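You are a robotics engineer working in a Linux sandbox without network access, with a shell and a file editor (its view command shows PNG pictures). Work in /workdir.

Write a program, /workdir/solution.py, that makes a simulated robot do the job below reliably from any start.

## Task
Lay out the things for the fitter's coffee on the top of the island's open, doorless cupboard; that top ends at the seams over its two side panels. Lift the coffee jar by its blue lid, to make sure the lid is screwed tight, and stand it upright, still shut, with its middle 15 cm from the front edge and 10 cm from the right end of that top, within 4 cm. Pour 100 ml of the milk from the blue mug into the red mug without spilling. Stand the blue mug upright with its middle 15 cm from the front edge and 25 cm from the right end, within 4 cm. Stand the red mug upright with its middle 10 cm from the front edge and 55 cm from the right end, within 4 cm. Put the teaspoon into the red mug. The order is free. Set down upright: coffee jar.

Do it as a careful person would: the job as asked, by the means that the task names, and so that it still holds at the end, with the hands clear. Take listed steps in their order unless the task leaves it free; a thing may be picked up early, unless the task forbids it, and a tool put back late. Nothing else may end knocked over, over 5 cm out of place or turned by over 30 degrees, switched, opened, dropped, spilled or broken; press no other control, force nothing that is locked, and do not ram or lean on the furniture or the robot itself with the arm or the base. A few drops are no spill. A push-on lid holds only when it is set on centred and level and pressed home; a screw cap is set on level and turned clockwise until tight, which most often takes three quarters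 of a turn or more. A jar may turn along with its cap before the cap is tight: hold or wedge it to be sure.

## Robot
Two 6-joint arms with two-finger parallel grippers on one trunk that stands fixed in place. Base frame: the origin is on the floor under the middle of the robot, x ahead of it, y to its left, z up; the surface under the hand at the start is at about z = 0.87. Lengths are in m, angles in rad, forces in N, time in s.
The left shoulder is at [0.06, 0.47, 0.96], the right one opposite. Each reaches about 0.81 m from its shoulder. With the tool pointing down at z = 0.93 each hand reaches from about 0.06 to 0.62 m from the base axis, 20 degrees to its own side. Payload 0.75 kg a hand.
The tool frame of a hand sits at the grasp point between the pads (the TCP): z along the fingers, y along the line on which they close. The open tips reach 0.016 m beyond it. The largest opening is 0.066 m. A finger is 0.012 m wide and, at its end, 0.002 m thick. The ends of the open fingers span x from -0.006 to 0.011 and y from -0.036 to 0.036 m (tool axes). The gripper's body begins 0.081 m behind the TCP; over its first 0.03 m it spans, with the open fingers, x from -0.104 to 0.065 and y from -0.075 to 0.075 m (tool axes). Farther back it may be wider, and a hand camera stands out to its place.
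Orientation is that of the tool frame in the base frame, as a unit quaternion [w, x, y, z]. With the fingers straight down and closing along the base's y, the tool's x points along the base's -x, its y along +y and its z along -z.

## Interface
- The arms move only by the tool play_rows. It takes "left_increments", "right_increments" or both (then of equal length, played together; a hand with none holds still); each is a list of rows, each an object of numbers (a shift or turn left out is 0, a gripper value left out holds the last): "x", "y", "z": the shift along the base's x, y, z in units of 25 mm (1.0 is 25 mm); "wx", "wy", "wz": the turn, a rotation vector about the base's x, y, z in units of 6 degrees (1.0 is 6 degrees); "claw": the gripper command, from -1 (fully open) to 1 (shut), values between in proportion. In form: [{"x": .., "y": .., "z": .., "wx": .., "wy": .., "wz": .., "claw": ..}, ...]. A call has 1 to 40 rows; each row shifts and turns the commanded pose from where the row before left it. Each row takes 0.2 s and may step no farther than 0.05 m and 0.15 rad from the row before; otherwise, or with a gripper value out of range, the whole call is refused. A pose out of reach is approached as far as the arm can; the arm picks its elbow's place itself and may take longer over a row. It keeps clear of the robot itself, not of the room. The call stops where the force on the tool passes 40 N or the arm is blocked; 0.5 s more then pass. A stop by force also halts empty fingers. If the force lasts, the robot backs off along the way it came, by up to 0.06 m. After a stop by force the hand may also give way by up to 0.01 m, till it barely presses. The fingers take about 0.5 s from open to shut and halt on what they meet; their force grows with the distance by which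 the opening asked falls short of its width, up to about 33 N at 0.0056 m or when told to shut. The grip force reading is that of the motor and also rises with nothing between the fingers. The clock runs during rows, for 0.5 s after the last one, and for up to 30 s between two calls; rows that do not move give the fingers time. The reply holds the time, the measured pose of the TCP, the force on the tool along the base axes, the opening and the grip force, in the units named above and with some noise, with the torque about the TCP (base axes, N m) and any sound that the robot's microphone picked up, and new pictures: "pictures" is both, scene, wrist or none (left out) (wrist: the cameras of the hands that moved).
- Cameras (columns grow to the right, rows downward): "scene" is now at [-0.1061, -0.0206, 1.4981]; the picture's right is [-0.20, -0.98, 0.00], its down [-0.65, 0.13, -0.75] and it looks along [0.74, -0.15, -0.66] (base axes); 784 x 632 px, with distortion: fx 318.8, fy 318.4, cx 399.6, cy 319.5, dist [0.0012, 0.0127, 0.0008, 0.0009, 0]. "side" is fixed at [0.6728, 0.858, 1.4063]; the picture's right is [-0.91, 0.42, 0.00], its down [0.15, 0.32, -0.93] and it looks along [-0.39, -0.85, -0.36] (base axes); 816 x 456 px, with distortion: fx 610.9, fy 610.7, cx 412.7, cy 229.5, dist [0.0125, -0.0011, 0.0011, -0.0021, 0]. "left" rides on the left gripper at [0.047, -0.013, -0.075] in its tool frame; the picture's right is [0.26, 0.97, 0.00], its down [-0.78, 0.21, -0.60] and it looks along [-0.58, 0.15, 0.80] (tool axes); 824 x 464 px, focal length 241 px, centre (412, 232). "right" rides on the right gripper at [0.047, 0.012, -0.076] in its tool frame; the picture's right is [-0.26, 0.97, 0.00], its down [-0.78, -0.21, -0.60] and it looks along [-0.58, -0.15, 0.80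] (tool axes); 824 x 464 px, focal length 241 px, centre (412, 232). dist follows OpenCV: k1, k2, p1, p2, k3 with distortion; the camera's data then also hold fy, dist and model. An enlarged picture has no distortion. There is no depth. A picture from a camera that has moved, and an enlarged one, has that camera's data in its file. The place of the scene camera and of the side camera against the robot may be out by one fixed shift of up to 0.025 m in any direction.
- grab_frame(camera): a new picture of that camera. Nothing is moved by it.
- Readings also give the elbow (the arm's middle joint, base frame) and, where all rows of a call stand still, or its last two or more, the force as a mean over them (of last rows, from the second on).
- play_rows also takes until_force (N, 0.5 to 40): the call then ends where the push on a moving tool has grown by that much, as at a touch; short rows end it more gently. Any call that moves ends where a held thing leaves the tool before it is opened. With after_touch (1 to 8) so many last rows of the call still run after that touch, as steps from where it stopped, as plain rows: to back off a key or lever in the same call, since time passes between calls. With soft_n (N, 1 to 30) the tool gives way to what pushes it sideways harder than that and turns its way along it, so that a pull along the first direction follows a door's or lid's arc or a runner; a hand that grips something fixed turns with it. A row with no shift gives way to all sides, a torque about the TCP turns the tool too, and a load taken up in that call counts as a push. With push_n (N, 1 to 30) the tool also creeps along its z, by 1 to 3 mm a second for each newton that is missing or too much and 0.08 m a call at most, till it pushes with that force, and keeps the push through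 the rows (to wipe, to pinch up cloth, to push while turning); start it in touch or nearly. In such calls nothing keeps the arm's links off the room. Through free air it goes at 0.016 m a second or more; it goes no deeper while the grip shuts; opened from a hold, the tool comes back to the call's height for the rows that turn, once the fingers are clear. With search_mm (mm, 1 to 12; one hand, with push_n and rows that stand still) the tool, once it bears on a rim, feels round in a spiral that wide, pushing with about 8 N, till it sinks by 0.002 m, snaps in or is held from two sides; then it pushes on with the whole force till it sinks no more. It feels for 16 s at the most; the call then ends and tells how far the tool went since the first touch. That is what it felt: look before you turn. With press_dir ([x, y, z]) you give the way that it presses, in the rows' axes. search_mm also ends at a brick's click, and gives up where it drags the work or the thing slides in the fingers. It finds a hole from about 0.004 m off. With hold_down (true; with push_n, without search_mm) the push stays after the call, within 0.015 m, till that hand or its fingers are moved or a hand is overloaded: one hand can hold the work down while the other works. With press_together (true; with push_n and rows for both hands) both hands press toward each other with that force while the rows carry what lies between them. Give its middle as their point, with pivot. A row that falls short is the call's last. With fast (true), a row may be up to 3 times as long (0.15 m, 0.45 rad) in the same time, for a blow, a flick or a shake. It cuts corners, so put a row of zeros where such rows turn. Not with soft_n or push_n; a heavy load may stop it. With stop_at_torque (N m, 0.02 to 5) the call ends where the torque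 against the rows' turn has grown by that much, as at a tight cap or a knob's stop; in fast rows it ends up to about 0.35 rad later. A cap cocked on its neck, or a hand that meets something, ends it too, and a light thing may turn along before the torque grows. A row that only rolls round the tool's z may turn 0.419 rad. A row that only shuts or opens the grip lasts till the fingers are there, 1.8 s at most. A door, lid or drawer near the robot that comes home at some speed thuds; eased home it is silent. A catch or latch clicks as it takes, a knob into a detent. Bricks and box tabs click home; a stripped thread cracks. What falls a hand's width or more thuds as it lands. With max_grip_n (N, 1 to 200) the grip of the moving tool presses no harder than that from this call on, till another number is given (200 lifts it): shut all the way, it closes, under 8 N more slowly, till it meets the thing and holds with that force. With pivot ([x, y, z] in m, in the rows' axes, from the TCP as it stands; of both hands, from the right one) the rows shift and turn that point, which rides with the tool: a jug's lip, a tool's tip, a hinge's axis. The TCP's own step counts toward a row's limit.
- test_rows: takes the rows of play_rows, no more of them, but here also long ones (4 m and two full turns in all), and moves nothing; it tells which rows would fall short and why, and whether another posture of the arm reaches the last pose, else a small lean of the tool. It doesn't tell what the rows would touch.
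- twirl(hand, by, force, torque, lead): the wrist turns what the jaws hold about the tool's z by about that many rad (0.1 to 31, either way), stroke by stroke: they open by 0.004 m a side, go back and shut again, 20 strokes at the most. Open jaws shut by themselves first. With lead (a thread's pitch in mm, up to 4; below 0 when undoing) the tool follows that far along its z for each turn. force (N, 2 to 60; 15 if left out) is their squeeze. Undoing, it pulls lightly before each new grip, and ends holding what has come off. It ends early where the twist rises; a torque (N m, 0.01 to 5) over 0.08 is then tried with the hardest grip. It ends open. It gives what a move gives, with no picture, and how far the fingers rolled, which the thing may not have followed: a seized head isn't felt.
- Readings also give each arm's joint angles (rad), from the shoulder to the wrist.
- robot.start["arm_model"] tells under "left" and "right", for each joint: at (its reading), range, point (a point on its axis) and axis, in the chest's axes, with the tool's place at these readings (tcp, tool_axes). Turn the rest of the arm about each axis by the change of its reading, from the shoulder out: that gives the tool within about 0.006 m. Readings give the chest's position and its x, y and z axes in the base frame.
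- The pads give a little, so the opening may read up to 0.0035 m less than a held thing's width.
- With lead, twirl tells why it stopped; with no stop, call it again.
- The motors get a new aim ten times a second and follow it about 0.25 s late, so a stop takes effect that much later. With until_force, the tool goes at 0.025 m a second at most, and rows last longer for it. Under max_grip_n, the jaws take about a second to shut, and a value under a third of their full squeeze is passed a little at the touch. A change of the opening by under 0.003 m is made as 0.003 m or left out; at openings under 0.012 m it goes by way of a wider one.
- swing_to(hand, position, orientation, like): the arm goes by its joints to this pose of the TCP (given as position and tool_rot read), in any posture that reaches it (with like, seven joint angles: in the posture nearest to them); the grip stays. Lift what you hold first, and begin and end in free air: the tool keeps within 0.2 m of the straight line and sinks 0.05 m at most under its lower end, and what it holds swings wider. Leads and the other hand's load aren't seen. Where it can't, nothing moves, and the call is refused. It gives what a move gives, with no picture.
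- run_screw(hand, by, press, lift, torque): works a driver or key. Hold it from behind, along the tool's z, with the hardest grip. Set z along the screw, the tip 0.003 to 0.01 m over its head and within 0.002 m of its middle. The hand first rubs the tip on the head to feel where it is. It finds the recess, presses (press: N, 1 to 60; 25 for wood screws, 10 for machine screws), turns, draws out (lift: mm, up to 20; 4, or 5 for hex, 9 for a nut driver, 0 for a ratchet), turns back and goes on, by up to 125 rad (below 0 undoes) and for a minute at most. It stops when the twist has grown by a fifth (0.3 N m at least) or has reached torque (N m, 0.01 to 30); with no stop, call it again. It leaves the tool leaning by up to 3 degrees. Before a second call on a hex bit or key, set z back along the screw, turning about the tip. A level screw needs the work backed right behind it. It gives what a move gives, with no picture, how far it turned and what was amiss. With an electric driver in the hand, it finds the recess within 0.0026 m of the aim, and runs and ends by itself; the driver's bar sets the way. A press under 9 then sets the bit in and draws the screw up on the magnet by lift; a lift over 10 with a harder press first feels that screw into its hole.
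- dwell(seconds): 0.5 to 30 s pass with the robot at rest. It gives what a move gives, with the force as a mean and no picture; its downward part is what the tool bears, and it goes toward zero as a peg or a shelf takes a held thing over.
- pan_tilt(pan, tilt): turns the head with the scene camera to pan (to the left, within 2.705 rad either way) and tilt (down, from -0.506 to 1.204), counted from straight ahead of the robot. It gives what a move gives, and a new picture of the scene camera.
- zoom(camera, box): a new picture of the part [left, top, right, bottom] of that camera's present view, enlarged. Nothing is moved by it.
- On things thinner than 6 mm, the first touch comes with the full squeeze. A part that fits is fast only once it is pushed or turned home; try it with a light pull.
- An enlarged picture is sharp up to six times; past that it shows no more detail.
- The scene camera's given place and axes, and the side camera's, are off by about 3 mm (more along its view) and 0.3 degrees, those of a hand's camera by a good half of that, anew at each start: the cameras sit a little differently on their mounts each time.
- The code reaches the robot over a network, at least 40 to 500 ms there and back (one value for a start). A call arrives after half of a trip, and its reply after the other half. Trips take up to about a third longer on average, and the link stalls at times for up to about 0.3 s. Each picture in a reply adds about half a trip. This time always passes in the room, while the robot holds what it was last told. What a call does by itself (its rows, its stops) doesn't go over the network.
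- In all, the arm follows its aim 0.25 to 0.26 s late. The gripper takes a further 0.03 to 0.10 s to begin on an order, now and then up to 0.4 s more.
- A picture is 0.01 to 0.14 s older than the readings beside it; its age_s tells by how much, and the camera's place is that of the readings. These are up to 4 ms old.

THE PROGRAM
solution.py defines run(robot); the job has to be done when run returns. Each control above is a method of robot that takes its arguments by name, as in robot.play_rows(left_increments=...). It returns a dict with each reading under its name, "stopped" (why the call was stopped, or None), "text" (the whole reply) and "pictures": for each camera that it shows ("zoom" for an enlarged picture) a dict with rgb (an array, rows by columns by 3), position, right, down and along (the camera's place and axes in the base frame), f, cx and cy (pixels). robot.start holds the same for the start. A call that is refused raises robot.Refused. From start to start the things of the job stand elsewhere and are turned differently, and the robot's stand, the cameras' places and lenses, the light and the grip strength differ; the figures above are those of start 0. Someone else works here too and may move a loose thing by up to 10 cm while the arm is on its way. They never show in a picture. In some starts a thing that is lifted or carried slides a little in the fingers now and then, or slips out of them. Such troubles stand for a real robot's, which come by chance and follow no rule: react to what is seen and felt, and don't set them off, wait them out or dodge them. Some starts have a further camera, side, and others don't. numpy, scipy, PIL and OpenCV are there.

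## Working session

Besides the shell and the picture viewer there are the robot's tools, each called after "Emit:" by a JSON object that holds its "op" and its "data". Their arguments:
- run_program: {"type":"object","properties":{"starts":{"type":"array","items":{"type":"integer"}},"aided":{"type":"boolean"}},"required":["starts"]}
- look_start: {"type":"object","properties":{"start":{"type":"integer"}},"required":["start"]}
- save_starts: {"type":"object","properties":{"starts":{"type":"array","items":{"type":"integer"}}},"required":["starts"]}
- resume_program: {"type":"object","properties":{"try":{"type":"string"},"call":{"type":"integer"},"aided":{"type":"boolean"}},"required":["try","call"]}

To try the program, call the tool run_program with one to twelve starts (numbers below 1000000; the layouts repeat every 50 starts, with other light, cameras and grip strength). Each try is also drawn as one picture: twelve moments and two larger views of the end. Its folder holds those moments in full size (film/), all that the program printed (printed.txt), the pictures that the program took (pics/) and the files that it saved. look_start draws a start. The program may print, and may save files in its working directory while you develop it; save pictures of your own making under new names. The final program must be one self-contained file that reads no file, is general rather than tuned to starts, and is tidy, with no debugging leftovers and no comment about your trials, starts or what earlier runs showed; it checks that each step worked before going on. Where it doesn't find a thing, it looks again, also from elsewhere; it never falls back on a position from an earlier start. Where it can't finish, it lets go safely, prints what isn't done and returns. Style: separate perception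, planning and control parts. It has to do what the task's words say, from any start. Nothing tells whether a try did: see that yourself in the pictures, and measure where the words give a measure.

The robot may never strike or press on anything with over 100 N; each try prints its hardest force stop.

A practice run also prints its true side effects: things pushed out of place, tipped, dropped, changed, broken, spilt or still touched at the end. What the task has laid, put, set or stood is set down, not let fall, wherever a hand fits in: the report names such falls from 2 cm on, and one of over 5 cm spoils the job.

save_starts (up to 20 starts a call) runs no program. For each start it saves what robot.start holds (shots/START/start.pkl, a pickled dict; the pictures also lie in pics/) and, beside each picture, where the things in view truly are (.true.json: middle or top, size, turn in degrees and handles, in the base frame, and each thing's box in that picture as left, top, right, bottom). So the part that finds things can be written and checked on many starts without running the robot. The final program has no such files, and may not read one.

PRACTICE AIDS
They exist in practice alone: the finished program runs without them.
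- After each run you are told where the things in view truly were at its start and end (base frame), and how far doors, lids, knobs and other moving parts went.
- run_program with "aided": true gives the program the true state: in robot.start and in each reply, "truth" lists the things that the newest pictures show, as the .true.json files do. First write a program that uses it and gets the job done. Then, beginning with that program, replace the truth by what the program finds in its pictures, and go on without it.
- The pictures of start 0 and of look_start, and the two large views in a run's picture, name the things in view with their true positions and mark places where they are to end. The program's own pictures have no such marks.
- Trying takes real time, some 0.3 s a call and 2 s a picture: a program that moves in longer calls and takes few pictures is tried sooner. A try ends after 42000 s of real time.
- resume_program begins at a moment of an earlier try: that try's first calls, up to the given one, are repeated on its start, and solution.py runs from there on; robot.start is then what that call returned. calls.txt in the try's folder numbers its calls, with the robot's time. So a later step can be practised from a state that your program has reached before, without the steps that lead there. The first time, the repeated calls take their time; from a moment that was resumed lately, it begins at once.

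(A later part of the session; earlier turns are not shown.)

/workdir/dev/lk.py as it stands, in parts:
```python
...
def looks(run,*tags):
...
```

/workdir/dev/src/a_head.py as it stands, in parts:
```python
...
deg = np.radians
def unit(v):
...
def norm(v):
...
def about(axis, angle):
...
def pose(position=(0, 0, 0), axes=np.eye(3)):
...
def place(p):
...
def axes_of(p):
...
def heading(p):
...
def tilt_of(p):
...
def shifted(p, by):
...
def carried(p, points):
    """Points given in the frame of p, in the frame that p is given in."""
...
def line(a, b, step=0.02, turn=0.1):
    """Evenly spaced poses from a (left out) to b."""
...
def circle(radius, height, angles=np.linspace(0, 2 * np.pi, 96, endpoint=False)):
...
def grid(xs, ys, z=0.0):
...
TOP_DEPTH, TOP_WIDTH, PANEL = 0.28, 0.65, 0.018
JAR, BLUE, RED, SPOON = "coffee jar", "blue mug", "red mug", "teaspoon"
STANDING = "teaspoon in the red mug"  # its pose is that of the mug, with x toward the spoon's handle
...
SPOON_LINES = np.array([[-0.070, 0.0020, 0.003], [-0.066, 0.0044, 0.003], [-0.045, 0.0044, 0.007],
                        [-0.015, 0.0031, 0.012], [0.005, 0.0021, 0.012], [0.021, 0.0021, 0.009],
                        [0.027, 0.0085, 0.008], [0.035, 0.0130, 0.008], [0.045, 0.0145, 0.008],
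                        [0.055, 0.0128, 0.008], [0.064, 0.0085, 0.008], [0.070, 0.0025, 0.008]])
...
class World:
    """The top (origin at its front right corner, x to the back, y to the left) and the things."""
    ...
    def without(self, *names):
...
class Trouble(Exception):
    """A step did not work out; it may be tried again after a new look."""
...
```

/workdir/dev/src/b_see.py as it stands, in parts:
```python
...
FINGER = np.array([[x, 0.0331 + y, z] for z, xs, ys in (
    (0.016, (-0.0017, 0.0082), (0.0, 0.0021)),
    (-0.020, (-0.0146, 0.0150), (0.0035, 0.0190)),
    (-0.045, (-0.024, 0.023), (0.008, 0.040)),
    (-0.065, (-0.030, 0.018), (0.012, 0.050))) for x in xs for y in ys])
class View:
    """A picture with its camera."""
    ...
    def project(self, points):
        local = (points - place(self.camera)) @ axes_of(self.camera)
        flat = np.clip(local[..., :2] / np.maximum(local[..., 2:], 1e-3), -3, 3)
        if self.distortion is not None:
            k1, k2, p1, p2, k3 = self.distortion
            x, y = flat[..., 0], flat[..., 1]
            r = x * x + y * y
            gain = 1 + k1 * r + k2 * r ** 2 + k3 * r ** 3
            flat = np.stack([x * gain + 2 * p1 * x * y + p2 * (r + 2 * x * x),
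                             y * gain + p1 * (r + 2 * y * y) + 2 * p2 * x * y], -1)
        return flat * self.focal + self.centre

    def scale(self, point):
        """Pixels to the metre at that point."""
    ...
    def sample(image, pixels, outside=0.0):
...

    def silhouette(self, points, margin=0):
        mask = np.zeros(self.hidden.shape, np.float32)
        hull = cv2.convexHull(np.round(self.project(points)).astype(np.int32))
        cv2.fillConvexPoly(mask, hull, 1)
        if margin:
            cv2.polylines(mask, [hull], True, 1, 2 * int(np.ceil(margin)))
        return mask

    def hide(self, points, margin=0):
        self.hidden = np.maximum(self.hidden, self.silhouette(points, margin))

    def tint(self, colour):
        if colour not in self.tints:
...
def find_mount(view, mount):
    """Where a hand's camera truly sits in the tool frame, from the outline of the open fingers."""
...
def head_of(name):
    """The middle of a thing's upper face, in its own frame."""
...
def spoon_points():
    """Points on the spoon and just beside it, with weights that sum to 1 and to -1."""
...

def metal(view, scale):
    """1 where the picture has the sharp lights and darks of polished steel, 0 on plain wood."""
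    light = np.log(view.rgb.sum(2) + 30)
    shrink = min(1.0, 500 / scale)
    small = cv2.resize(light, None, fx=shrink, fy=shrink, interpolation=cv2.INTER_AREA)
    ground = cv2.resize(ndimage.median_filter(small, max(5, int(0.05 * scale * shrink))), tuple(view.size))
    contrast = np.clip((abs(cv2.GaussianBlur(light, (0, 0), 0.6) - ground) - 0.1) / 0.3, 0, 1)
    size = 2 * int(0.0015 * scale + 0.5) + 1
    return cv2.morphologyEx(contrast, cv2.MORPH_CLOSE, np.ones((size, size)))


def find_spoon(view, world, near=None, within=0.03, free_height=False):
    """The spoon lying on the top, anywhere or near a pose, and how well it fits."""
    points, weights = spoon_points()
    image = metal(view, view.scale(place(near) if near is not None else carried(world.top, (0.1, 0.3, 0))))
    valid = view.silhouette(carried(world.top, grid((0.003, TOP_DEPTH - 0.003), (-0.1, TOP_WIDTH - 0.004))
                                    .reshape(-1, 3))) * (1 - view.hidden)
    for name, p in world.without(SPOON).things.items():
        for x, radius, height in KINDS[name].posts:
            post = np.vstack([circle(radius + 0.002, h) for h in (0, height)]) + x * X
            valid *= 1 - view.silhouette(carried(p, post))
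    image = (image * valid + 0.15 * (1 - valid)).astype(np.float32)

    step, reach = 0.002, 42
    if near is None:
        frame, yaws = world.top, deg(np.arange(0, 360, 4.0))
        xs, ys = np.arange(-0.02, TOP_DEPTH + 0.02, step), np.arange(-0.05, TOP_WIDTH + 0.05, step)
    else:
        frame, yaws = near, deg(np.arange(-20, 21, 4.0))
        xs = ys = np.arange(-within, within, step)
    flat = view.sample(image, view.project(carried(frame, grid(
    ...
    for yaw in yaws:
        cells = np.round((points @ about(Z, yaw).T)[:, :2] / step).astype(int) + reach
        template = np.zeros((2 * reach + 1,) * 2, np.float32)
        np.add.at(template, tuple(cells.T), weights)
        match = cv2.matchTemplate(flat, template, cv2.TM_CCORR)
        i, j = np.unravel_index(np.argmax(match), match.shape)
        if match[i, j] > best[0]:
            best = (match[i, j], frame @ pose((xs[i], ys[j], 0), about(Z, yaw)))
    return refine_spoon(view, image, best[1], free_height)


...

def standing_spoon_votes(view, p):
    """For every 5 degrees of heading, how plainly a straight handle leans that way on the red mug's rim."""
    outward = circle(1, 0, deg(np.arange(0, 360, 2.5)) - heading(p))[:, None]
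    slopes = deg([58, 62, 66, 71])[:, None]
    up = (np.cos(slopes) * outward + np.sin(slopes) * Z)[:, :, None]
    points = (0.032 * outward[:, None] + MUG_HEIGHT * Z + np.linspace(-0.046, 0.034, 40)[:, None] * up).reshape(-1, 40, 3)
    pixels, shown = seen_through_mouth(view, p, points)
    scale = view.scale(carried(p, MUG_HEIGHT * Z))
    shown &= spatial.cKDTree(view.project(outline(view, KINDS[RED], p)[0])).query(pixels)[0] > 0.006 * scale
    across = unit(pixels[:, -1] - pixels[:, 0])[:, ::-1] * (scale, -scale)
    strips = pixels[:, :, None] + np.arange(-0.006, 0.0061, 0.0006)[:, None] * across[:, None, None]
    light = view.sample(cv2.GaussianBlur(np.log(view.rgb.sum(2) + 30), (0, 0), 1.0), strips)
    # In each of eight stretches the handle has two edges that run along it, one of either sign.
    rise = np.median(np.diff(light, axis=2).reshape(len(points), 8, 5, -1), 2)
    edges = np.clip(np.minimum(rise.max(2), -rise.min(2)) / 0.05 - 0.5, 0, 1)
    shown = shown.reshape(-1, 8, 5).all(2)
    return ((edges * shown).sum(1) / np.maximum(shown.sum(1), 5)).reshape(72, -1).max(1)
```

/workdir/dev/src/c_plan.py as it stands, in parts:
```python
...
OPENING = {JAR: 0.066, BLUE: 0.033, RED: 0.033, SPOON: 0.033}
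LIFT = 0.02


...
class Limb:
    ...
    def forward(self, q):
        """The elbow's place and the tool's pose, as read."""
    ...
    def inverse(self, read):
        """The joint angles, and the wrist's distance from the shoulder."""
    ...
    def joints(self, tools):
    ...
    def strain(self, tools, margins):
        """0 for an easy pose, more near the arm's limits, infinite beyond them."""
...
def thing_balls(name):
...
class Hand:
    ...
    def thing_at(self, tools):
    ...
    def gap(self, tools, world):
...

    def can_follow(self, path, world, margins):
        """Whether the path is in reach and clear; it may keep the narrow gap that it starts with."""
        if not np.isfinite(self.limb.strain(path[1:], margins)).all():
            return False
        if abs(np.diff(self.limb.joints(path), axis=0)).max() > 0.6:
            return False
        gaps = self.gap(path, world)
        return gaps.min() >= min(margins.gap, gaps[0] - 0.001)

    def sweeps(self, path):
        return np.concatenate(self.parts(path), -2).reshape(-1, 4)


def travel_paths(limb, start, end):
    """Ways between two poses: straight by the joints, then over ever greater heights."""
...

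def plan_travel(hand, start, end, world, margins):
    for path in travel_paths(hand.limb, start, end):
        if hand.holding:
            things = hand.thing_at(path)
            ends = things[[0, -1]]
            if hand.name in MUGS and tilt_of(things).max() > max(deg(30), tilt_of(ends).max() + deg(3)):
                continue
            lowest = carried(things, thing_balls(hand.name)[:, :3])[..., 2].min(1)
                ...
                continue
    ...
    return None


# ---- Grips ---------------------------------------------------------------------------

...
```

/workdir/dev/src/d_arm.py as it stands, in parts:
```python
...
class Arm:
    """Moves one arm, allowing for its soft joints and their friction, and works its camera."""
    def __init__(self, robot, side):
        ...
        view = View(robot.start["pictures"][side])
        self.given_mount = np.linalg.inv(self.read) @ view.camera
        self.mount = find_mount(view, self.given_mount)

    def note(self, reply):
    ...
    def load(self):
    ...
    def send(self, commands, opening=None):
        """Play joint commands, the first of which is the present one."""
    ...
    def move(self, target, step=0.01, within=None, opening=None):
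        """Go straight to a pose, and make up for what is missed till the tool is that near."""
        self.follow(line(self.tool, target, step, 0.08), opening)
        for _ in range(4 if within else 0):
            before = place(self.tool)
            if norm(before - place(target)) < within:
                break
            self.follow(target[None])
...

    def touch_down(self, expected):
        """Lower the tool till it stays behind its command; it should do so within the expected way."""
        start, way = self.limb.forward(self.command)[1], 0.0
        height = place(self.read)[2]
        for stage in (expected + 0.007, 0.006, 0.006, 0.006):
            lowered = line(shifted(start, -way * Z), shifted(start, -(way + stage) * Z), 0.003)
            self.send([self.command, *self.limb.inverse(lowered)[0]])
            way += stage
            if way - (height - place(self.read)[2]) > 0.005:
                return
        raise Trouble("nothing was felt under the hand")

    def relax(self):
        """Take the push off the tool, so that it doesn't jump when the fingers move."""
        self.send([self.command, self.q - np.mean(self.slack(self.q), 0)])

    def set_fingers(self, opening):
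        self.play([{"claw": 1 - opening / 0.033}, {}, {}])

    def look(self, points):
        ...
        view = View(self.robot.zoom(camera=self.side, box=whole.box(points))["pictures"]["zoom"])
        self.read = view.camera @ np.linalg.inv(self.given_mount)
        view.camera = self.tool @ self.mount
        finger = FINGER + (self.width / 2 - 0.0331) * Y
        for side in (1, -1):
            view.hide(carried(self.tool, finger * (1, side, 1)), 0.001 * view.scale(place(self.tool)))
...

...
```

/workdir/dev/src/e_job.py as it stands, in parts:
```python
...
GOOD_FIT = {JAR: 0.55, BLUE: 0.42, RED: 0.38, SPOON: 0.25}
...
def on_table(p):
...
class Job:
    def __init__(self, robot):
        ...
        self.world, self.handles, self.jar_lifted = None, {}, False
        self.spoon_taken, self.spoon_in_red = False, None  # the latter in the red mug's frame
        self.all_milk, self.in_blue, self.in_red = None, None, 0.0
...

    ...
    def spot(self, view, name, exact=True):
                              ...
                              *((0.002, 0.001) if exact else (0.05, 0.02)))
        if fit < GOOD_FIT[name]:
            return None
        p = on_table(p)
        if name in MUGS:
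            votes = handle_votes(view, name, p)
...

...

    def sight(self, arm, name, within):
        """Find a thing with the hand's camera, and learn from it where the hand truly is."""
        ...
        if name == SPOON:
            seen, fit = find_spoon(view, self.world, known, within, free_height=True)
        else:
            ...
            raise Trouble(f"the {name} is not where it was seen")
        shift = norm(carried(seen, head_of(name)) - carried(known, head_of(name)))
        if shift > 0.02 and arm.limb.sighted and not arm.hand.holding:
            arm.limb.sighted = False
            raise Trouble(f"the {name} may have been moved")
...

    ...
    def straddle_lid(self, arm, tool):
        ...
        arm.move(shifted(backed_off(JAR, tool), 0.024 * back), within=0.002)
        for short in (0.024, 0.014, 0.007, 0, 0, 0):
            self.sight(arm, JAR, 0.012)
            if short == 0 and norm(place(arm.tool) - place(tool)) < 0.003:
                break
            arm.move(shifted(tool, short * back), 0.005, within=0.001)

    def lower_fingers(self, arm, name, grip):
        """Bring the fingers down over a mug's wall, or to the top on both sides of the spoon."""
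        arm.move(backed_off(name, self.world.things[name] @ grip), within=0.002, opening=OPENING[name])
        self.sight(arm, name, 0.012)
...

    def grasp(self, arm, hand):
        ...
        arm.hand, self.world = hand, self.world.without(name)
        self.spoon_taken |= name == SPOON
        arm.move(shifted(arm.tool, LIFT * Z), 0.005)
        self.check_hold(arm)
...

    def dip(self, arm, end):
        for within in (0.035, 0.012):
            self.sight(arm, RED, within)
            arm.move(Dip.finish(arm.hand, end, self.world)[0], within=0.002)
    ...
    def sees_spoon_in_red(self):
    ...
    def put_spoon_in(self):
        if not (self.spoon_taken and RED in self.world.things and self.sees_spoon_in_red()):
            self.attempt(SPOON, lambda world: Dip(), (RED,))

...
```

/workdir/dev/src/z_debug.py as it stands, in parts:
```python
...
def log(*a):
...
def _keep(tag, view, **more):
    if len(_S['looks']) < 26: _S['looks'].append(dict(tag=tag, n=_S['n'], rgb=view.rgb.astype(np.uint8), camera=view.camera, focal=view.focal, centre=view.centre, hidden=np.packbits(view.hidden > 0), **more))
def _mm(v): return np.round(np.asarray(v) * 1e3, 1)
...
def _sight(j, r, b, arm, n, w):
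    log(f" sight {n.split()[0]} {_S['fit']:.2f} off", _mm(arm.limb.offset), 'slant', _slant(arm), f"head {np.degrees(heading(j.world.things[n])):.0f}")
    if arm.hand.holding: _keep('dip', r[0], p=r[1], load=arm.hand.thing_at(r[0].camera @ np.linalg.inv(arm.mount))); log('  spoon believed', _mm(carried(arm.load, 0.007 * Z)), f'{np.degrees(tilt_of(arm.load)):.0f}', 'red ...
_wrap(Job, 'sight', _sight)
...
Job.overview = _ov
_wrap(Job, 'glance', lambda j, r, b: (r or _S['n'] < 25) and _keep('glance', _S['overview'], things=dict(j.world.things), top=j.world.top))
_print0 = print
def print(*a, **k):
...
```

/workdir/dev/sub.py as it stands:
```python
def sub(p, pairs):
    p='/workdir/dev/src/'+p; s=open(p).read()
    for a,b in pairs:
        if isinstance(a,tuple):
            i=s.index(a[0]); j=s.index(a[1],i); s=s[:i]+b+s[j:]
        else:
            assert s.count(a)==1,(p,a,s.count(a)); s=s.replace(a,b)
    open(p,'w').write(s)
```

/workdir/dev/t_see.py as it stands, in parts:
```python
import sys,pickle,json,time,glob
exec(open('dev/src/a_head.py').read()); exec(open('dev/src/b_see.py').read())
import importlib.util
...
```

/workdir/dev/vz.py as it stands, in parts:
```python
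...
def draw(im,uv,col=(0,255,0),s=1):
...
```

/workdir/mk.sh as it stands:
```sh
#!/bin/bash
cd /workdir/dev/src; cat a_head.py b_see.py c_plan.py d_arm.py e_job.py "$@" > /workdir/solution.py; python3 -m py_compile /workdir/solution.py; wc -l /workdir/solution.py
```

Emit:
{"op": "run_program", "data": {"starts": [6], "aided": true}}

```text
start 6: the program ran to its end; ended at 6 s after 9 calls; force stops 0; side effects: none; picture: runs/018_start6/film.png
truly, at the start (base frame, m): coffee jar middle [0.396, -0.246, 0.951], turned -166.0 degrees; island open cupboard top top [0.35, -0.125, 0.87], turned -90.0 degrees; mug middle [0.36, 0.079, 0.917], turned -1.0 degrees; mug middle [0.352, -0.03, 0.917], turned 180.0 degrees; teaspoon middle [0.291, -0.138, 0.877], turned 151.0 degrees; lid middle [0.396, -0.246, 1.023], turned -166.0 degrees; tool battery middle [0.486, 0.398, 0.908], turned -86.0 degrees; last cleat screw middle [0.52, 0.59, 0.926], slid to 0.0 (shut 0.0, open 0.018); battery two release catch middle [0.492, 0.341, 0.908], turned to -0.0 degrees (shut 0.0, open 12.0); middle cleat screw middle [0.52, 0.71, 0.926], slid to 0.0 (shut 0.0, open 0.018); cordless drill middle [0.602, 0.419, 0.903], turned -86.0 degrees; cordless drill trigger middle [0.614, 0.391, 0.902], slid to -0.0 (shut 0.0, open 0.009); cleat panel middle [0.56, 0.71, 0.889], turned -90.0 degrees
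truly, at the end (base frame, m): coffee jar middle [0.396, -0.246, 0.951], turned -166.0 degrees; island open cupboard top top [0.35, -0.125, 0.87], turned -90.0 degrees; mug middle [0.36, 0.079, 0.917], turned -1.0 degrees; mug middle [0.352, -0.03, 0.917], turned 180.0 degrees; teaspoon middle [0.291, -0.138, 0.877], turned 151.0 degrees; lid middle [0.396, -0.246, 1.023], turned -166.0 degrees; tool battery middle [0.486, 0.398, 0.908], turned -86.0 degrees; last cleat screw middle [0.52, 0.59, 0.926], slid to 0.0 (shut 0.0, open 0.018); battery two release catch middle [0.492, 0.341, 0.908], turned to -0.0 degrees (shut 0.0, open 12.0); middle cleat screw middle [0.52, 0.71, 0.926], slid to 0.0 (shut 0.0, open 0.018); cordless drill middle [0.602, 0.419, 0.903], turned -86.0 degrees; cordless drill trigger middle [0.614, 0.391, 0.902], slid to -0.0 (shut 0.0, open 0.009); cleat panel middle [0.56, 0.71, 0.889], turned -90.0 degrees
truly, parts that move: last cleat screw slides from 0 (shut) to 18 (open) mm: 0 at the start, 0 to 0 on the way, 0 at the end; battery two release catch turns from 0 (shut) to 12 (open) degrees: -0 at the start, -0 to -0 on the way, -0 at the end; middle cleat screw slides from 0 (shut) to 18 (open) mm: 0 at the start, 0 to 0 on the way, 0 at the end; cordless drill trigger slides from 0 (shut) to 9 (open) mm: -0 at the start, -0 to -0 on the way, -0 at the end
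left start [ 47.16 -12.95 -75.94] [0.3003, 0.4694, 1.169] [-0.003, 0.0, 1.0, 0.001]
right start [ 49.38  11.34 -75.68] [0.2823, -0.2143, 1.172] [-0.004, -0.001, 1.0, -0.003]
left [ 47.16 -12.95 -75.94] [-0.  0.  0.] zoom [ 47.16 -12.95 -75.94] [ 0.  0. -0.]
right [ 49.38  11.34 -75.68] [-0.03  0.04 -0.01] zoom [ 49.28  11.34 -75.58] [-0.02  0.04 -0.01]
left [ 47.03 -13.04 -75.85] [ 0.03 -0.02 -0.08] zoom [ 46.93 -13.04 -76.25] [ 0.03 -0.02 -0.08]
right [ 49.23  10.85 -75.62] [-0.14  0.09 -0.03] zoom [ 49.13  10.95 -76.02] [-0.14  0.09 -0.03]
left [ 47.37 -13.   -75.97] [-0.01  0.01 -0.06] zoom [ 46.73 -13.31 -75.77] [ 0.07  0.04 -0.15]
right [ 49.53  11.95 -75.6 ] [-0.15  0.07 -0.06] zoom [ 49.57  11.85 -75.7 ] [-0.15  0.04 -0.11]
['stopped', 'text', '1.55 times; it has an f, cx and cy of its own', 'truth', 'pictures']
```

```bash
cd /workdir; ./mk.sh z_debug.py; cat > /tmp/v.py <<'E'
exec(open('/workdir/dev/lk.py').read())
class R: pass
def arm_of(s,side='right'):
    r=R(); r.start=pickle.load(open(f'/workdir/shots/{s}/start.pkl','rb')); return Arm(r,side)
a=arm_of(6)
for n in (26,31,33,38,42,45):
    c=vz.load(f'/workdir/runs/017_start6/pics/{n:03d}_zoom'); v=View(c); read=v.camera@np.linalg.inv(a.given_mount)
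    print(n,place(read)*1e3,'axes x',read[:3,0].round(3).tolist(),'y',read[:3,1].round(3).tolist(),'z',read[:3,2].round(3).tolist(), np.degrees(a.limb.inverse(read)[0]))
v=View(vz.load('/workdir/runs/017_start6/pics/000_right')); print(place(find_mount(v,a.given_mount))*1e3, place(a.mount)*1e3)
v=View(vz.load('/workdir/runs/018_start6/pics/000_right')); print(place(find_mount(v,a.given_mount))*1e3, place(a.mount)*1e3)
E
python3 /tmp/v.py
```

```text
1972 /workdir/solution.py
26 [ 385.  -242.1 1104.9] axes x [-0.007, -0.982, -0.188] y [-1.0, 0.009, -0.006] z [0.007, 0.188, -0.982] [ 30.4   3.6  77.6   9.1  92.8 -58.2]
31 [ 389.  -264.8 1069.4] axes x [-0.002, -0.982, -0.187] y [-1.0, 0.003, -0.005] z [0.006, 0.187, -0.982] [ 27.1   1.6  86.9   9.4  86.3 -63. ]
33 [ 388.3 -264.4 1035. ] axes x [0.001, -0.982, -0.186] y [-1.0, -0.001, 0.0] z [-0.0, 0.186, -0.982] [ 27.1   1.9  93.1   9.7  80.2 -64.2]
38 [ 388.2 -254.1 1035.5] axes x [0.008, -0.983, -0.185] y [-1.0, -0.006, -0.012] z [0.011, 0.185, -0.983] [ 28.8   2.5  92.3   9.2  79.6 -62.9]
42 [ 386.2 -243.9 1035.2] axes x [0.008, -0.984, -0.177] y [-1.0, -0.003, -0.03] z [0.029, 0.177, -0.984] [ 30.8   2.7  92.1   8.   78.7 -60.7]
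45 [ 382.1 -232.4 1036.8] axes x [0.008, -0.988, -0.156] y [-0.998, 0.001, -0.055] z [0.055, 0.156, -0.986] [ 33.6   2.7  91.6   5.9  78.1 -57.5]
[ 47.9  15.7 -76.5] [ 47.9  15.7 -76.5]
[ 47.9  15.7 -76.5] [ 47.9  15.7 -76.5]
```

```bash
cd /workdir; cat > /tmp/v.py <<'E'
exec(open('/workdir/dev/lk.py').read())
ims=[]
L=looks('017_start4','trouble','glance')
print([(d['tag'],d['n']) for d in L])
for d in [d for d in L if d['tag']=='trouble'][:2]+[d for d in L if d['tag']=='glance'][:1]+looks('017_start0','glance')[:1]:
    v=d['view']
    if d.get('p') is not None:
        vz.draw(d['im'],v.project(carried(d['p'],SPOON_LINES*(1,0,1))))
    d['im'][v.hidden>0]=(d['im'][v.hidden>0]*0.7+(60,0,60)).astype(np.uint8)
    ims.append(d['im'])
vz.grid(ims,2,'/workdir/v.png',h=460)
E
python3 /tmp/v.py
```

```text
[('glance', 7), ('trouble', 197), ('trouble', 213), ('trouble', 228), ('trouble', 242), ('trouble', 309), ('trouble', 324)]
```

View /workdir/v.png

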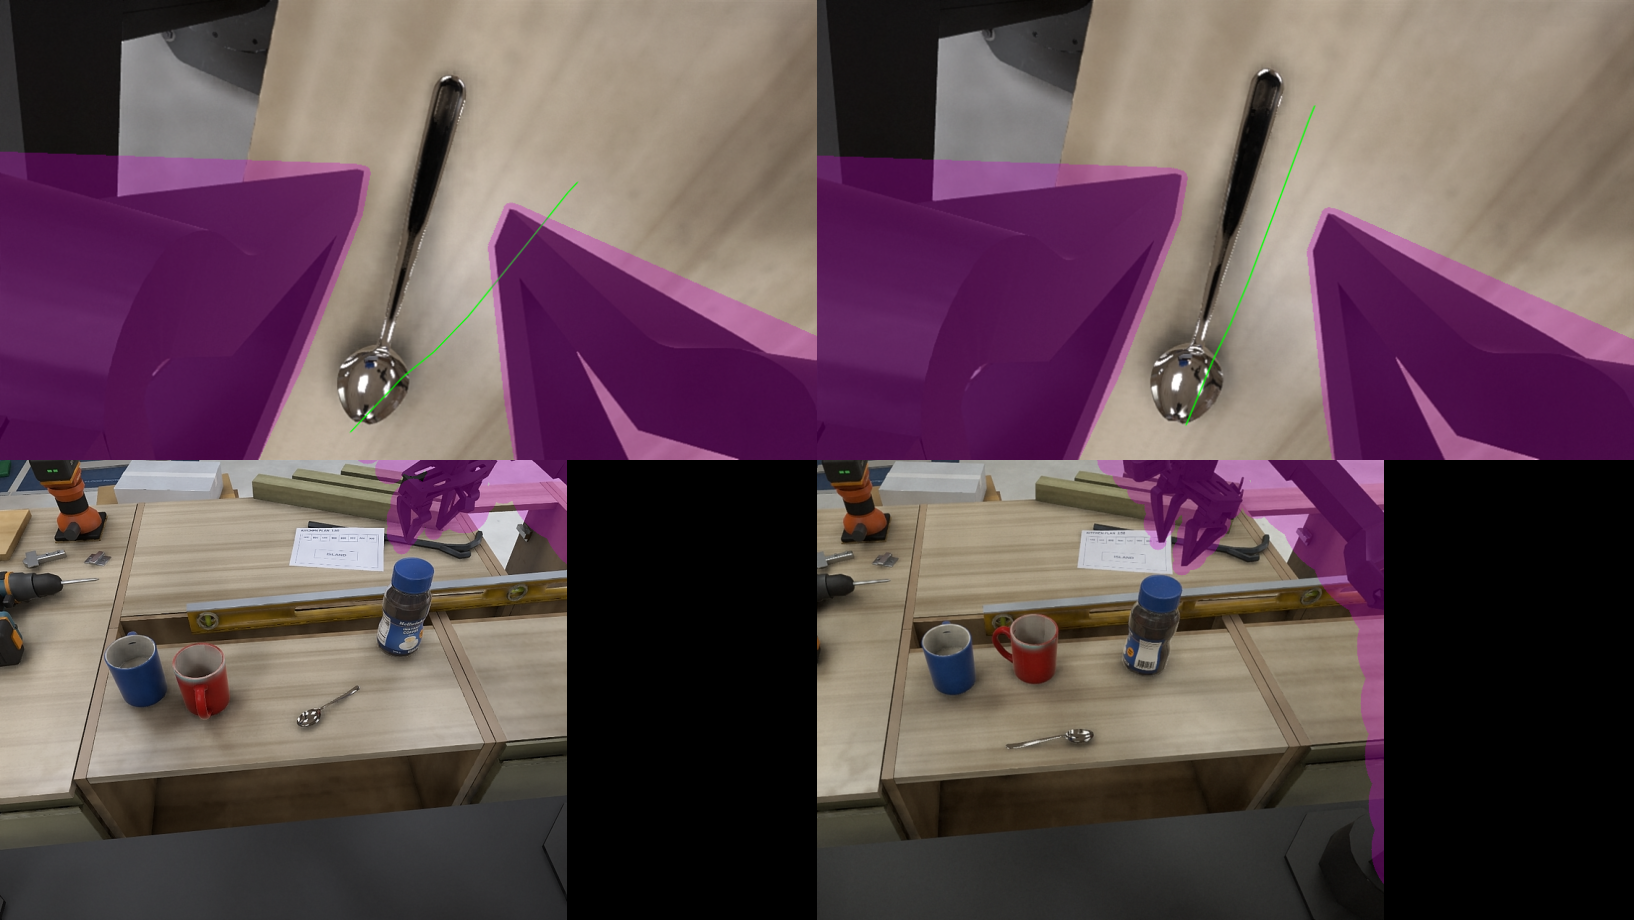

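```bash
cd /workdir; cat > /tmp/e.py <<'E'
exec(open('/workdir/dev/sub.py').read())
sub('b_see.py',[
(("def metal(view, scale):","def find_spoon("),'''def metal(view, scale, valid):
    """1 where the picture has the sharp lights and darks of polished steel, 0 on plain wood."""
    light, shrink = np.log(view.rgb.sum(2) + 30), min(1.0, 500 / scale)
    small, share = (cv2.resize(image, None, fx=shrink, fy=shrink, interpolation=cv2.INTER_AREA)
                    for image in (light, valid))
    share = (share > 0.99) + 1e-4
    nearby = np.divide(*(ndimage.gaussian_filter(image, 0.02 * scale * shrink) for image in (small * share, share)))
    wood = ndimage.median_filter(np.where(share > 1, small, nearby), max(5, int(0.05 * scale * shrink)))
    contrast = abs(cv2.GaussianBlur(light, (0, 0), 0.6) - cv2.resize(wood, tuple(view.size)))
    size = 2 * int(0.0015 * scale + 0.5) + 1
    contrast = cv2.morphologyEx(np.clip((contrast - 0.1) / 0.3, 0, 1), cv2.MORPH_CLOSE, np.ones((size, size)))
    return (contrast * valid + 0.15 * (1 - valid)).astype(np.float32)


'''),
(", free_height=False):","):"),
("    image = metal(view, view.scale(place(near) if near is not None else carried(world.top, (0.1, 0.3, 0))))\n",""),
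("    image = (image * valid + 0.15 * (1 - valid)).astype(np.float32)\n","    image = metal(view, view.scale(place(near) if near is not None else carried(world.top, (0.1, 0.3, 0))), valid)\n"),
(("    return refine_spoon(view, image, best[1]","def standing_spoon_votes"),'''    return refine_spoon(view, image, best[1])


def refine_spoon(view, image, start):
    points, weights = spoon_points()
    image = cv2.GaussianBlur(image, (0, 0), max(0.5, 0.0008 * view.scale(place(start))))

    def posed(v):
        return start @ pose((v[0], v[1], 0), about(Z, v[2] / 0.07))

    def misfit(v):
        return -view.sample(image, view.project(carried(posed(v), points))) @ weights

    result = optimize.minimize(misfit, np.zeros(3), method="Nelder-Mead", options=dict(
        initial_simplex=np.vstack([np.zeros(3), 0.002 * np.eye(3)]), xatol=1e-4, fatol=1e-4))
    return posed(result.x), -result.fun


'''),
])
sub('d_arm.py',[
("        self.read = view.camera @ np.linalg.inv(self.given_mount)\n        view.camera = self.tool @ self.mount\n","        view.camera = whole.camera\n"),
("        self.given_mount = np.linalg.inv(self.read) @ view.camera\n        self.mount = find_mount(view, self.given_mount)\n","        self.mount = find_mount(view, np.linalg.inv(self.read) @ view.camera)\n"),
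('''till the tool is that near."""''','''till the tool is that near along its axes."""'''),
("""        for _ in range(4 if within else 0):
            before = place(self.tool)
            if norm(before - place(target)) < within:
""","""        for _ in range(0 if within is None else 4):
            before = place(self.tool)
            if norm((before - place(target)) @ axes_of(target) / within) < 1:
"""),
(("    def touch_down(self, expected):","    def relax("),'''    def touch_down(self, expected):
        """Lower the tool till it stays behind its command, then ease the push; it should touch that far down."""
        start, height, way = self.limb.forward(self.command)[1], place(self.read)[2], 0.0

        def command_down_to(depth):
            stages = line(shifted(start, -way * Z), shifted(start, -depth * Z), 0.003)
            self.send([self.command, *self.limb.inverse(stages)[0]])
            return depth

        for stage in (max(expected, 0) + 0.004,) + (0.003,) * 7:
            way = command_down_to(way + stage)
            gone = height - place(self.read)[2]
            if way - gone > 0.005:
                command_down_to(gone + 0.003)
                return
        raise Trouble("nothing was felt under the hand")

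'''),
])
sub('c_plan.py',[
(("    def can_follow(self, path, world, margins):","    def sweeps("),'''    def room_along(self, path, world, margins):
        """The gaps along a path that is in reach and clear, else None; it may keep the gap that it starts with."""
        if not np.isfinite(self.limb.strain(path[1:], margins)).all():
            return None
        if abs(np.diff(self.limb.joints(path), axis=0)).max() > 0.6:
            return None
        gaps = self.gap(path, world)
        return gaps if gaps.min() >= min(margins.gap, gaps[0] - 0.001) else None

    def can_follow(self, path, world, margins):
        return self.room_along(path, world, margins) is not None

'''),
(("def plan_travel(hand","# ---- Grips"),'''def keeps_load_safe(hand, path):
    """Whether the held thing neither tips nor sinks on the way."""
    things = hand.thing_at(path)
    lowest, tilts = carried(things, thing_balls(hand.name)[:, :3])[..., 2].min(1), tilt_of(things)
    if hand.name != SPOON and tilts.max() > max(deg(30), tilts[[0, -1]].max() + deg(3)):
        return False
    return lowest.min() >= lowest[[0, -1]].min() - 0.005


def plan_travel(hand, start, end, world, margins):
    """The lowest way that gives things a wide berth between its ends, else the one that comes nearest to that."""
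    best, least = None, np.inf
    for path in travel_paths(hand.limb, start, end):
        gaps = hand.room_along(path, world, margins) if not hand.holding or keeps_load_safe(hand, path) else None
        if gaps is not None:
            wanted = np.minimum(*(gaps[k] + 0.25 * norm(place(path) - place(path[k])) for k in (0, -1)))
            lack = (np.minimum(wanted, WIDE_BERTH) - gaps).max()
            if lack < least - 0.004:
                best, least = path, lack
            if least < 0.005:
                break
    return best


'''),
("LIFT = 0.02\n","LIFT, WIDE_BERTH = 0.02, 0.04\n"),
])
sub('e_job.py',[
(", within, free_height=True)",", within)"),
("""        if fit < GOOD_FIT[name]:
            return None
        p = on_table(p)
""","""        others = world.without(name, SPOON, STANDING).things.values()
        if fit < GOOD_FIT[name] or any(norm(place(p) - place(other)) < 0.04 for other in others):
            return None
        p = on_table(p)
"""),
("""        shift = norm(carried(seen, head_of(name)) - carried(known, head_of(name)))
        if shift > 0.02 and arm.limb.sighted and not arm.hand.holding:
""","""        shift = carried(seen, head_of(name)) - carried(known, head_of(name))
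        if abs(shift[2]) > 0.022 or norm(shift) > 0.02 and arm.limb.sighted and not arm.hand.holding:
"""),
(("        for short in (0.024, 0.014, 0.007, 0, 0, 0):","    def lower_fingers("),'''        self.sight(arm, JAR, 0.012)
        for short in (0.024, 0.015, 0.008, 0):
            arm.move(shifted(tool, short * back), 0.005, within=(0.003, 0.0008, 0.004))
            self.sight(arm, JAR, 0.012)
        if norm(place(arm.tool) - place(tool)) > 0.008:
            raise Trouble("the lid is not between the fingers")

'''),
("self.spoon_taken, self.spoon_in_red = False, None","self.dipped, self.spoon_in_red = False, None"),
("        self.spoon_taken |= name == SPOON\n",""),
("    def dip(self, arm, end):\n","    def dip(self, arm, end):\n        self.dipped = True\n"),
("        if not (self.spoon_taken and RED in self.world.things and self.sees_spoon_in_red()):\n","        may_be_in = RED in self.world.things and (self.dipped or SPOON not in self.world.things)\n        if not (may_be_in and self.sees_spoon_in_red()):\n"),
])
sub('z_debug.py',[
("""    if arm.hand.holding: _keep('dip'""","""    if n == JAR: log('   lid in tool', _mm(carried(np.linalg.inv(r[0].camera @ np.linalg.inv(arm.mount)) @ r[1], 0.153 * Z)))
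    if n == SPOON: _keep('spoon', r[0], p=r[1], things=dict(j.world.things), top=j.world.top)
    if arm.hand.holding: _keep('dip'"""),
("if len(_S['looks']) < 26:","if len(_S['looks']) < 30 and not (tag == 'level' and len(_S['looks']) > 14):"),
("(r or _S['n'] < 25) and _keep","r and _keep"),
])
E
python3 /tmp/e.py && ./mk.sh z_debug.py
cat > /tmp/v.py <<'E'
exec(open('/workdir/dev/lk.py').read())
top=pose((0.278,-0.367,0.87))
for d in looks('017_start4','trouble')[:6]:
    v=d['view']; print(open('/workdir/runs/017_start4/log.txt').readline()[:50],end=' ')
    t=time.time(); p,f=find_spoon(v,World(top),on_table(d['p']),0.035); print(place(p)*1e3,np.degrees(heading(p)),f,time.time()-t)
E
python3 /tmp/v.py; cat dev/t_see.py | head -40; grep -n "survey" runs/017_start4/log.txt | sed -n 9,10p
```

```text
1993 /workdir/solution.py
[4 t10] top [ 277.2 -367.6  870. ] 0.5 dz 5.4
 [352.6 -46.1 870. ] -95.08205320516547 0.156603538095277 0.12785077095031738
[4 t10] top [ 277.2 -367.6  870. ] 0.5 dz 5.4
 [352.4 -44.9 870. ] -95.2231987166629 0.16688519586824063 0.10518956184387207
[4 t10] top [ 277.2 -367.6  870. ] 0.5 dz 5.4
 [352.9 -45.6 870. ] -95.09238797924046 0.15129085736521797 0.10107946395874023
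[4 t10] top [ 277.2 -367.6  870. ] 0.5 dz 5.4
 [351.3 -46.3 870. ] -95.15332686483573 0.19641113415635839 0.09769082069396973
[4 t10] top [ 277.2 -367.6  870. ] 0.5 dz 5.4
 [356.5  22.6 870. ] -56.76985311181481 0.05823980090676165 0.0992269515991211
[4 t10] top [ 277.2 -367.6  870. ] 0.5 dz 5.4
 [368.3   0.7 870. ] -52.934556618189575 0.07298200779535922 0.09715557098388672
import sys,pickle,json,time,glob
exec(open('dev/src/a_head.py').read()); exec(open('dev/src/b_see.py').read())
import importlib.util
sys.path.insert(0,'dev'); import vz
np.set_printoptions(precision=1,suppress=True,linewidth=200)
def mx(t):
    y=np.radians(t['yaw']); return np.array(t['centre'])-0.019*np.array([np.cos(y),np.sin(y),0])-[0,0,0.047]
def test(tag,pic,tr,top):
    t0=time.time(); v=View(pic); feet=grid(np.arange(0.15,0.68,0.007),np.arange(-0.55,0.42,0.007),TABLE).reshape(-1,3); f={}
    for n in (JAR,BLUE,RED):
        f[n]=best_fit(v,KINDS[n],search_round(v,KINDS[n],feet),0.002,0.03)
    good=[place(p)[2]-TABLE for p,q in f.values() if q>0.6]; dz=np.median(good) if good else 0
    v.camera=shifted(v.camera,-dz*Z); w=World(find_top(v)); 
    if w.top is None: print(tag,'no top'); return
    mugs=sorted(tr['mugs'],key=lambda t:-mx(t)[1]); T={JAR:np.array(tr['coffee jar']['centre']),BLUE:mx(mugs[0]),RED:mx(mugs[1])}; Yw={BLUE:mugs[0]['yaw'],RED:mugs[1]['yaw']}
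    e=(place(w.top)-top+[0.15,0.33,0])[:2]; s=f'{tag} dz {dz*1e3:.0f} top {e*1e3} {np.degrees(heading(w.top)):.0f}'
    for n in f:
        if f[n][0] is None: s+=' | none'; continue
        p,q=fit_round(v,KINDS[n],pose(place(f[n][0])*[1,1,0]+TABLE*Z),tilt_sd=0.002,height_sd=0.001); w.things[n]=p; s+=f' | {n[0]} {((place(p)-T[n])[:2]-e)*1e3} {q:.2f}'
        if n in MUGS: s+=f' h{np.degrees(wrap(heading(with_handle(p,handle_votes(v,n,p)))-np.radians(Yw[n]))):.0f}'
    p,q=find_spoon(v,w); t=tr['teaspoon']; s+=f" | s {((place(p)-t['centre'])[:2]-e)*1e3} {np.degrees(wrap(heading(p)-np.radians(t['yaw']))):.0f} {q:.2f}"
    print(s,f'{time.time()-t0:.1f}s')
if __name__=='__main__':
  for s in (0,1,5,6,7,9,10):
    D=pickle.load(open(f'runs/010_start{s}/data.pkl','rb')); test(f'o{s}',D['over'],D['truth'],np.array(D['top']))
  for s in range(20):
    st=pickle.load(open(f'shots/{s}/start.pkl','rb')); J=json.load(open(glob.glob(f'shots/{s}/pics/*scene.true.json')[0])); J=J if isinstance(J,list) else J['things']
    tr={t['name']:t for t in J}; tr['mugs']=[t for t in J if t['name']=='mug']
    try: test(f's{s}',st['pictures']['scene'],tr,np.array([t for t in J if 'cupboard' in t['name']][0]['top']))
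    except (KeyError,IndexError) as ex: print(s,'missing',ex)
86:[188 t372] survey coffee[152  99]0 red[111 549]170 blue[210 514]-35 teaspoon[ 59 364]-78
94:[202 t407] survey coffee[152  99]0 red[111 549]170 blue[210 514]-40 teaspoon[ 59 364]-78
```

```bash
cd /workdir; cat > /tmp/v.py <<'E'
exec(open('/workdir/dev/lk.py').read())
top=pose((0.2772,-0.3676,0.87),about(Z,deg(.5))); g=pose(carried(top,(.059,.364,0)),about(Z,deg(-81)))
ims=[]; m0=metal
def metal(*a):
    r=m0(*a); ims.append(np.dstack([(r*255).astype(np.uint8)]*3)); return r
for d in looks('017_start4','trouble')[:6]+looks('017_start6','trouble')[1:3]:
    v=d['view']
    if len(ims)==6: top=pose((.196,-.454,.87)); g=pose(carried(top,(.075,.309,0)),about(Z,deg(149)))
    t=time.time(); p,f=find_spoon(v,World(top),g,0.012); print((place(p)-place(g))*1e3,np.degrees(heading(p)),f,time.time()-t)
    vz.draw(ims[-1],v.project(carried(p,SPOON_LINES*(1,0,1))))
vz.grid(ims[:1]+ims[4:],3,'/workdir/v.png',h=300)
E
python3 /tmp/v.py; python3 dev/t_see.py 2>&1 | sed 's/.*| s/s/' | tr '\n' ';'
```

```text
[22.4 -7.5  0. ] -100.64189023487624 0.06422441681564842 0.08968925476074219
[23.2  1.4  0. ] -100.61533584285644 0.0648012295039174 0.09196281433105469
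[-1.6 -0.8  0. ] -71.2252478246671 0.039310290726345 0.09202265739440918
[21.6 -2.5  0. ] -100.39021678744854 0.07087727070008958 0.09227371215820312
[-4.5 -0.   0. ] -67.91726747069681 0.0313273563960188 0.08693671226501465
[-3.3  0.4  0. ] -69.30953532164577 0.029255544759526273 0.09148812294006348
[5.2 3.  0. ] 148.65393808256187 0.5797320508926224 0.08695530891418457
[ 8.2 -4.5  0. ] 146.3247947545768 0.4950648168360762 0.0749366283416748
s [ 207.  -116.4] -7 0.40 2.1s;s [-11.9  -3.4] 0 0.82 1.8s;s [-9.7 -6.9] 1 0.71 2.5s;s [-17.1  -8.8] -0 0.80 1.7s;s [-11.7  -1.7] -3 0.44 1.8s;s [-15.6 -12.8] 3 0.58 1.7s;o10 no top;s [-12.5  -5.3] -0 0.37 3.3s;s [-10.1  -3.5] 0 0.78 4.1s;s [-11.8  -2.5] 1 0.78 4.4s;s [-12.1  -3.3] -0 0.54 3.8s;s [-14.4  -1.3] -1 0.61 2.9s;s [-9.4 -4.6] 1 0.67 2.7s;s [-13.3  -2.2] 0 0.74 3.7s;s [-11.7   0.9] -2 0.34 3.7s;s [-13.1  -2.5] -1 0.53 3.9s;s [-16.2  -3.3] 1 0.55 3.8s;s [-12.3  -0.6] -4 0.42 4.2s;s [-12.4  -7.2] 2 0.63 3.8s;s [-13.3  -1.4] -2 0.38 3.0s;s [-11.4  -4.3] -1 0.62 3.5s;s [-11.5  -3.5] 1 0.61 3.3s;s [-13.   -7.5] 2 0.47 3.2s;s [-12.1  -4.8] -1 0.61 3.1s;s [-11.5  -2.4] -3 0.51 2.4s;s [-9.3 -4.3] 3 0.48 2.5s;s [-13.6  -1.6] 1 0.68 2.7s;
```

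View /workdir/v.png

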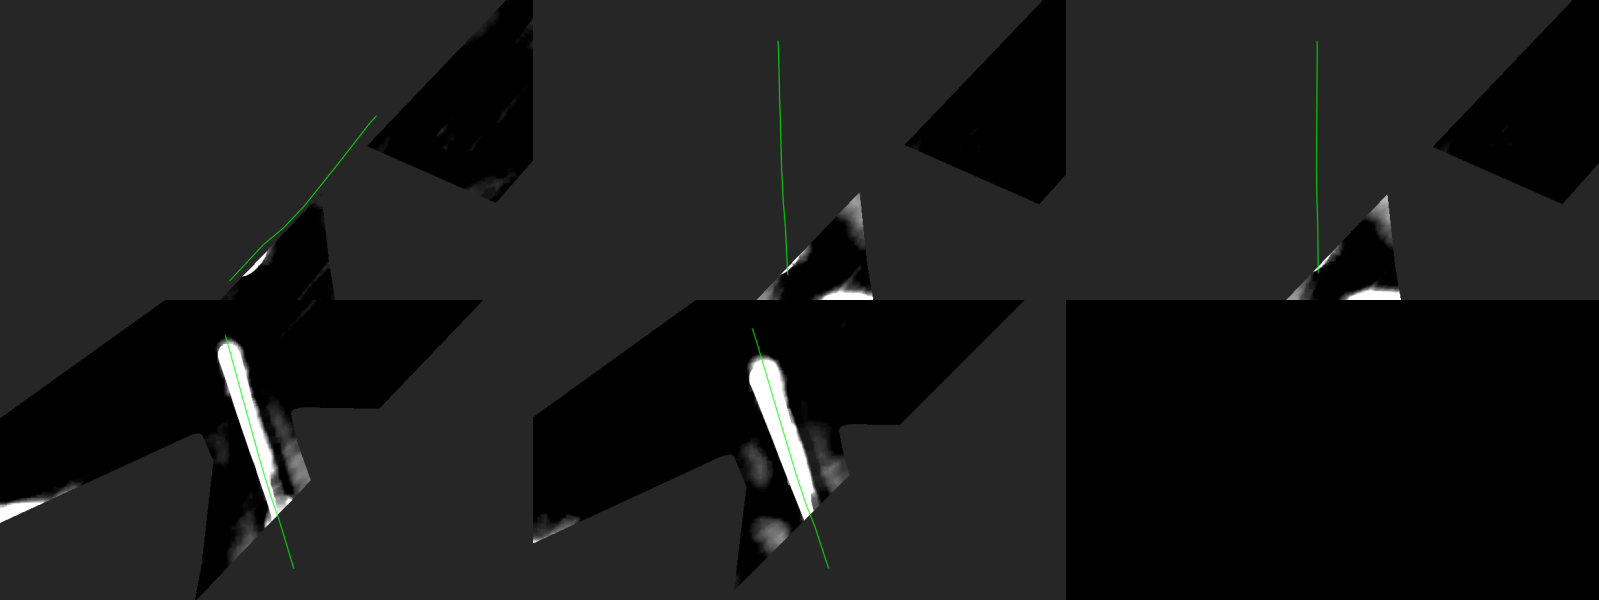

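```bash
cd /workdir; cat > /tmp/e.py <<'E'
exec(open('/workdir/dev/sub.py').read())
sub('b_see.py',[
("""        flat = np.clip(local[..., :2] / np.maximum(local[..., 2:], 1e-3), -3, 3)
""","""        flat = local[..., :2] / np.maximum(local[..., 2:], np.maximum(norm(local[..., None, :2]) / 4, 1e-3))
"""),
(("    def silhouette(self","    def hide(self"),'''    def silhouette(self, points, margin=0):
        """The mask of a convex shape, given by points that lie close enough to follow it out of the picture."""
        mask = np.zeros(self.hidden.shape, np.float32)
        points = np.reshape(points, (-1, 3))
        points = points[unit(points - place(self.camera)) @ self.camera[:3, 2] > 0.25]
        if len(points):
            hull = cv2.convexHull(np.round(self.project(points)).astype(np.int32))
            cv2.fillConvexPoly(mask, hull, 1)
            cv2.polylines(mask, [hull], True, 1, max(1, 2 * int(np.ceil(margin))))
        return mask

'''),
("""    valid = view.silhouette(carried(world.top, grid((0.003, TOP_DEPTH - 0.003), (-0.1, TOP_WIDTH - 0.004))
                                    .reshape(-1, 3))) * (1 - view.hidden)
""","""    board = grid(np.linspace(0.003, TOP_DEPTH - 0.003, 30), np.linspace(-0.1, TOP_WIDTH - 0.004, 70))
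    valid = view.silhouette(carried(world.top, board)) * (1 - view.hidden)
"""),
("np.vstack([circle(radius + 0.002, h) for h in (0, height)])","np.vstack([circle(radius + 0.002, h) for h in np.linspace(0, height, 6)])"),
])
sub('d_arm.py',[
("        finger = FINGER + (self.width / 2 - 0.0331) * Y\n","        finger = np.vstack([FINGER, np.linspace(FINGER[8:12], FINGER[12:], 5).reshape(-1, 3)])\n        finger += (self.width / 2 - 0.0331) * Y\n"),
])
E
python3 /tmp/e.py && ./mk.sh z_debug.py; python3 /tmp/v.py
cat > /tmp/v2.py <<'E'
exec(open('/workdir/dev/lk.py').read())
class R: pass
r=R(); r.start=pickle.load(open(f'/workdir/shots/6/start.pkl','rb'))
for s in ('left','right'):
    a=Arm(r,s)
    for w in (0.066,0.033,0.004):
        f=FINGER+(w/2-0.0331)*Y
        for k in (1,-1): print(s,w,k,np.round(unit(f*(1,k,1)-place(a.mount))@a.mount[:3,2],2)[8:].tolist())
E
python3 /tmp/v2.py
```

```text
1997 /workdir/solution.py
[0.3 2.5 0. ] -80.71204372314887 0.819797617449566 0.09804177284240723
[-0.5  4.2  0. ] -80.72488159433777 0.8094796969301951 0.09691977500915527
[0.1 2.3 0. ] -80.63991840424248 0.8217760822353937 0.09165287017822266
[-0.4  3.6  0. ] -80.75089246811906 0.8196024035918038 0.09229898452758789
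[0.  2.3 0. ] -80.52449061815405 0.7708727707481643 0.09184741973876953
[0.1 2.6 0. ] -80.51234401812572 0.7734551919180749 0.1001582145690918
[3.9 4.  0. ] 148.47295544439433 0.6820280371215997 0.09200263023376465
[0.1 0.3 0. ] 147.27622562050007 0.7062327819318844 0.08610391616821289
left 0.066 1 [0.78, 0.68, 0.7, 0.55, 0.64, 0.55, 0.52, 0.4]
left 0.066 -1 [0.74, 0.58, 0.71, 0.41, 0.57, 0.4, 0.46, 0.19]
left 0.033 1 [0.83, 0.73, 0.82, 0.62, 0.67, 0.59, 0.61, 0.44]
left 0.033 -1 [0.81, 0.66, 0.9, 0.54, 0.64, 0.47, 0.66, 0.28]
left 0.004 1 [0.86, 0.78, 0.93, 0.7, 0.69, 0.62, 0.72, 0.49]
left 0.004 -1 [0.85, 0.74, 1.0, 0.7, 0.68, 0.54, 0.81, 0.39]
right 0.066 1 [0.76, 0.6, 0.75, 0.44, 0.59, 0.42, 0.51, 0.22]
right 0.066 -1 [0.78, 0.68, 0.7, 0.55, 0.64, 0.55, 0.52, 0.4]
right 0.033 1 [0.83, 0.68, 0.93, 0.58, 0.65, 0.49, 0.71, 0.31]
right 0.033 -1 [0.83, 0.73, 0.81, 0.62, 0.68, 0.59, 0.61, 0.44]
right 0.004 1 [0.86, 0.76, 1.0, 0.74, 0.69, 0.56, 0.83, 0.43]
right 0.004 -1 [0.86, 0.78, 0.91, 0.69, 0.7, 0.62, 0.71, 0.49]
```

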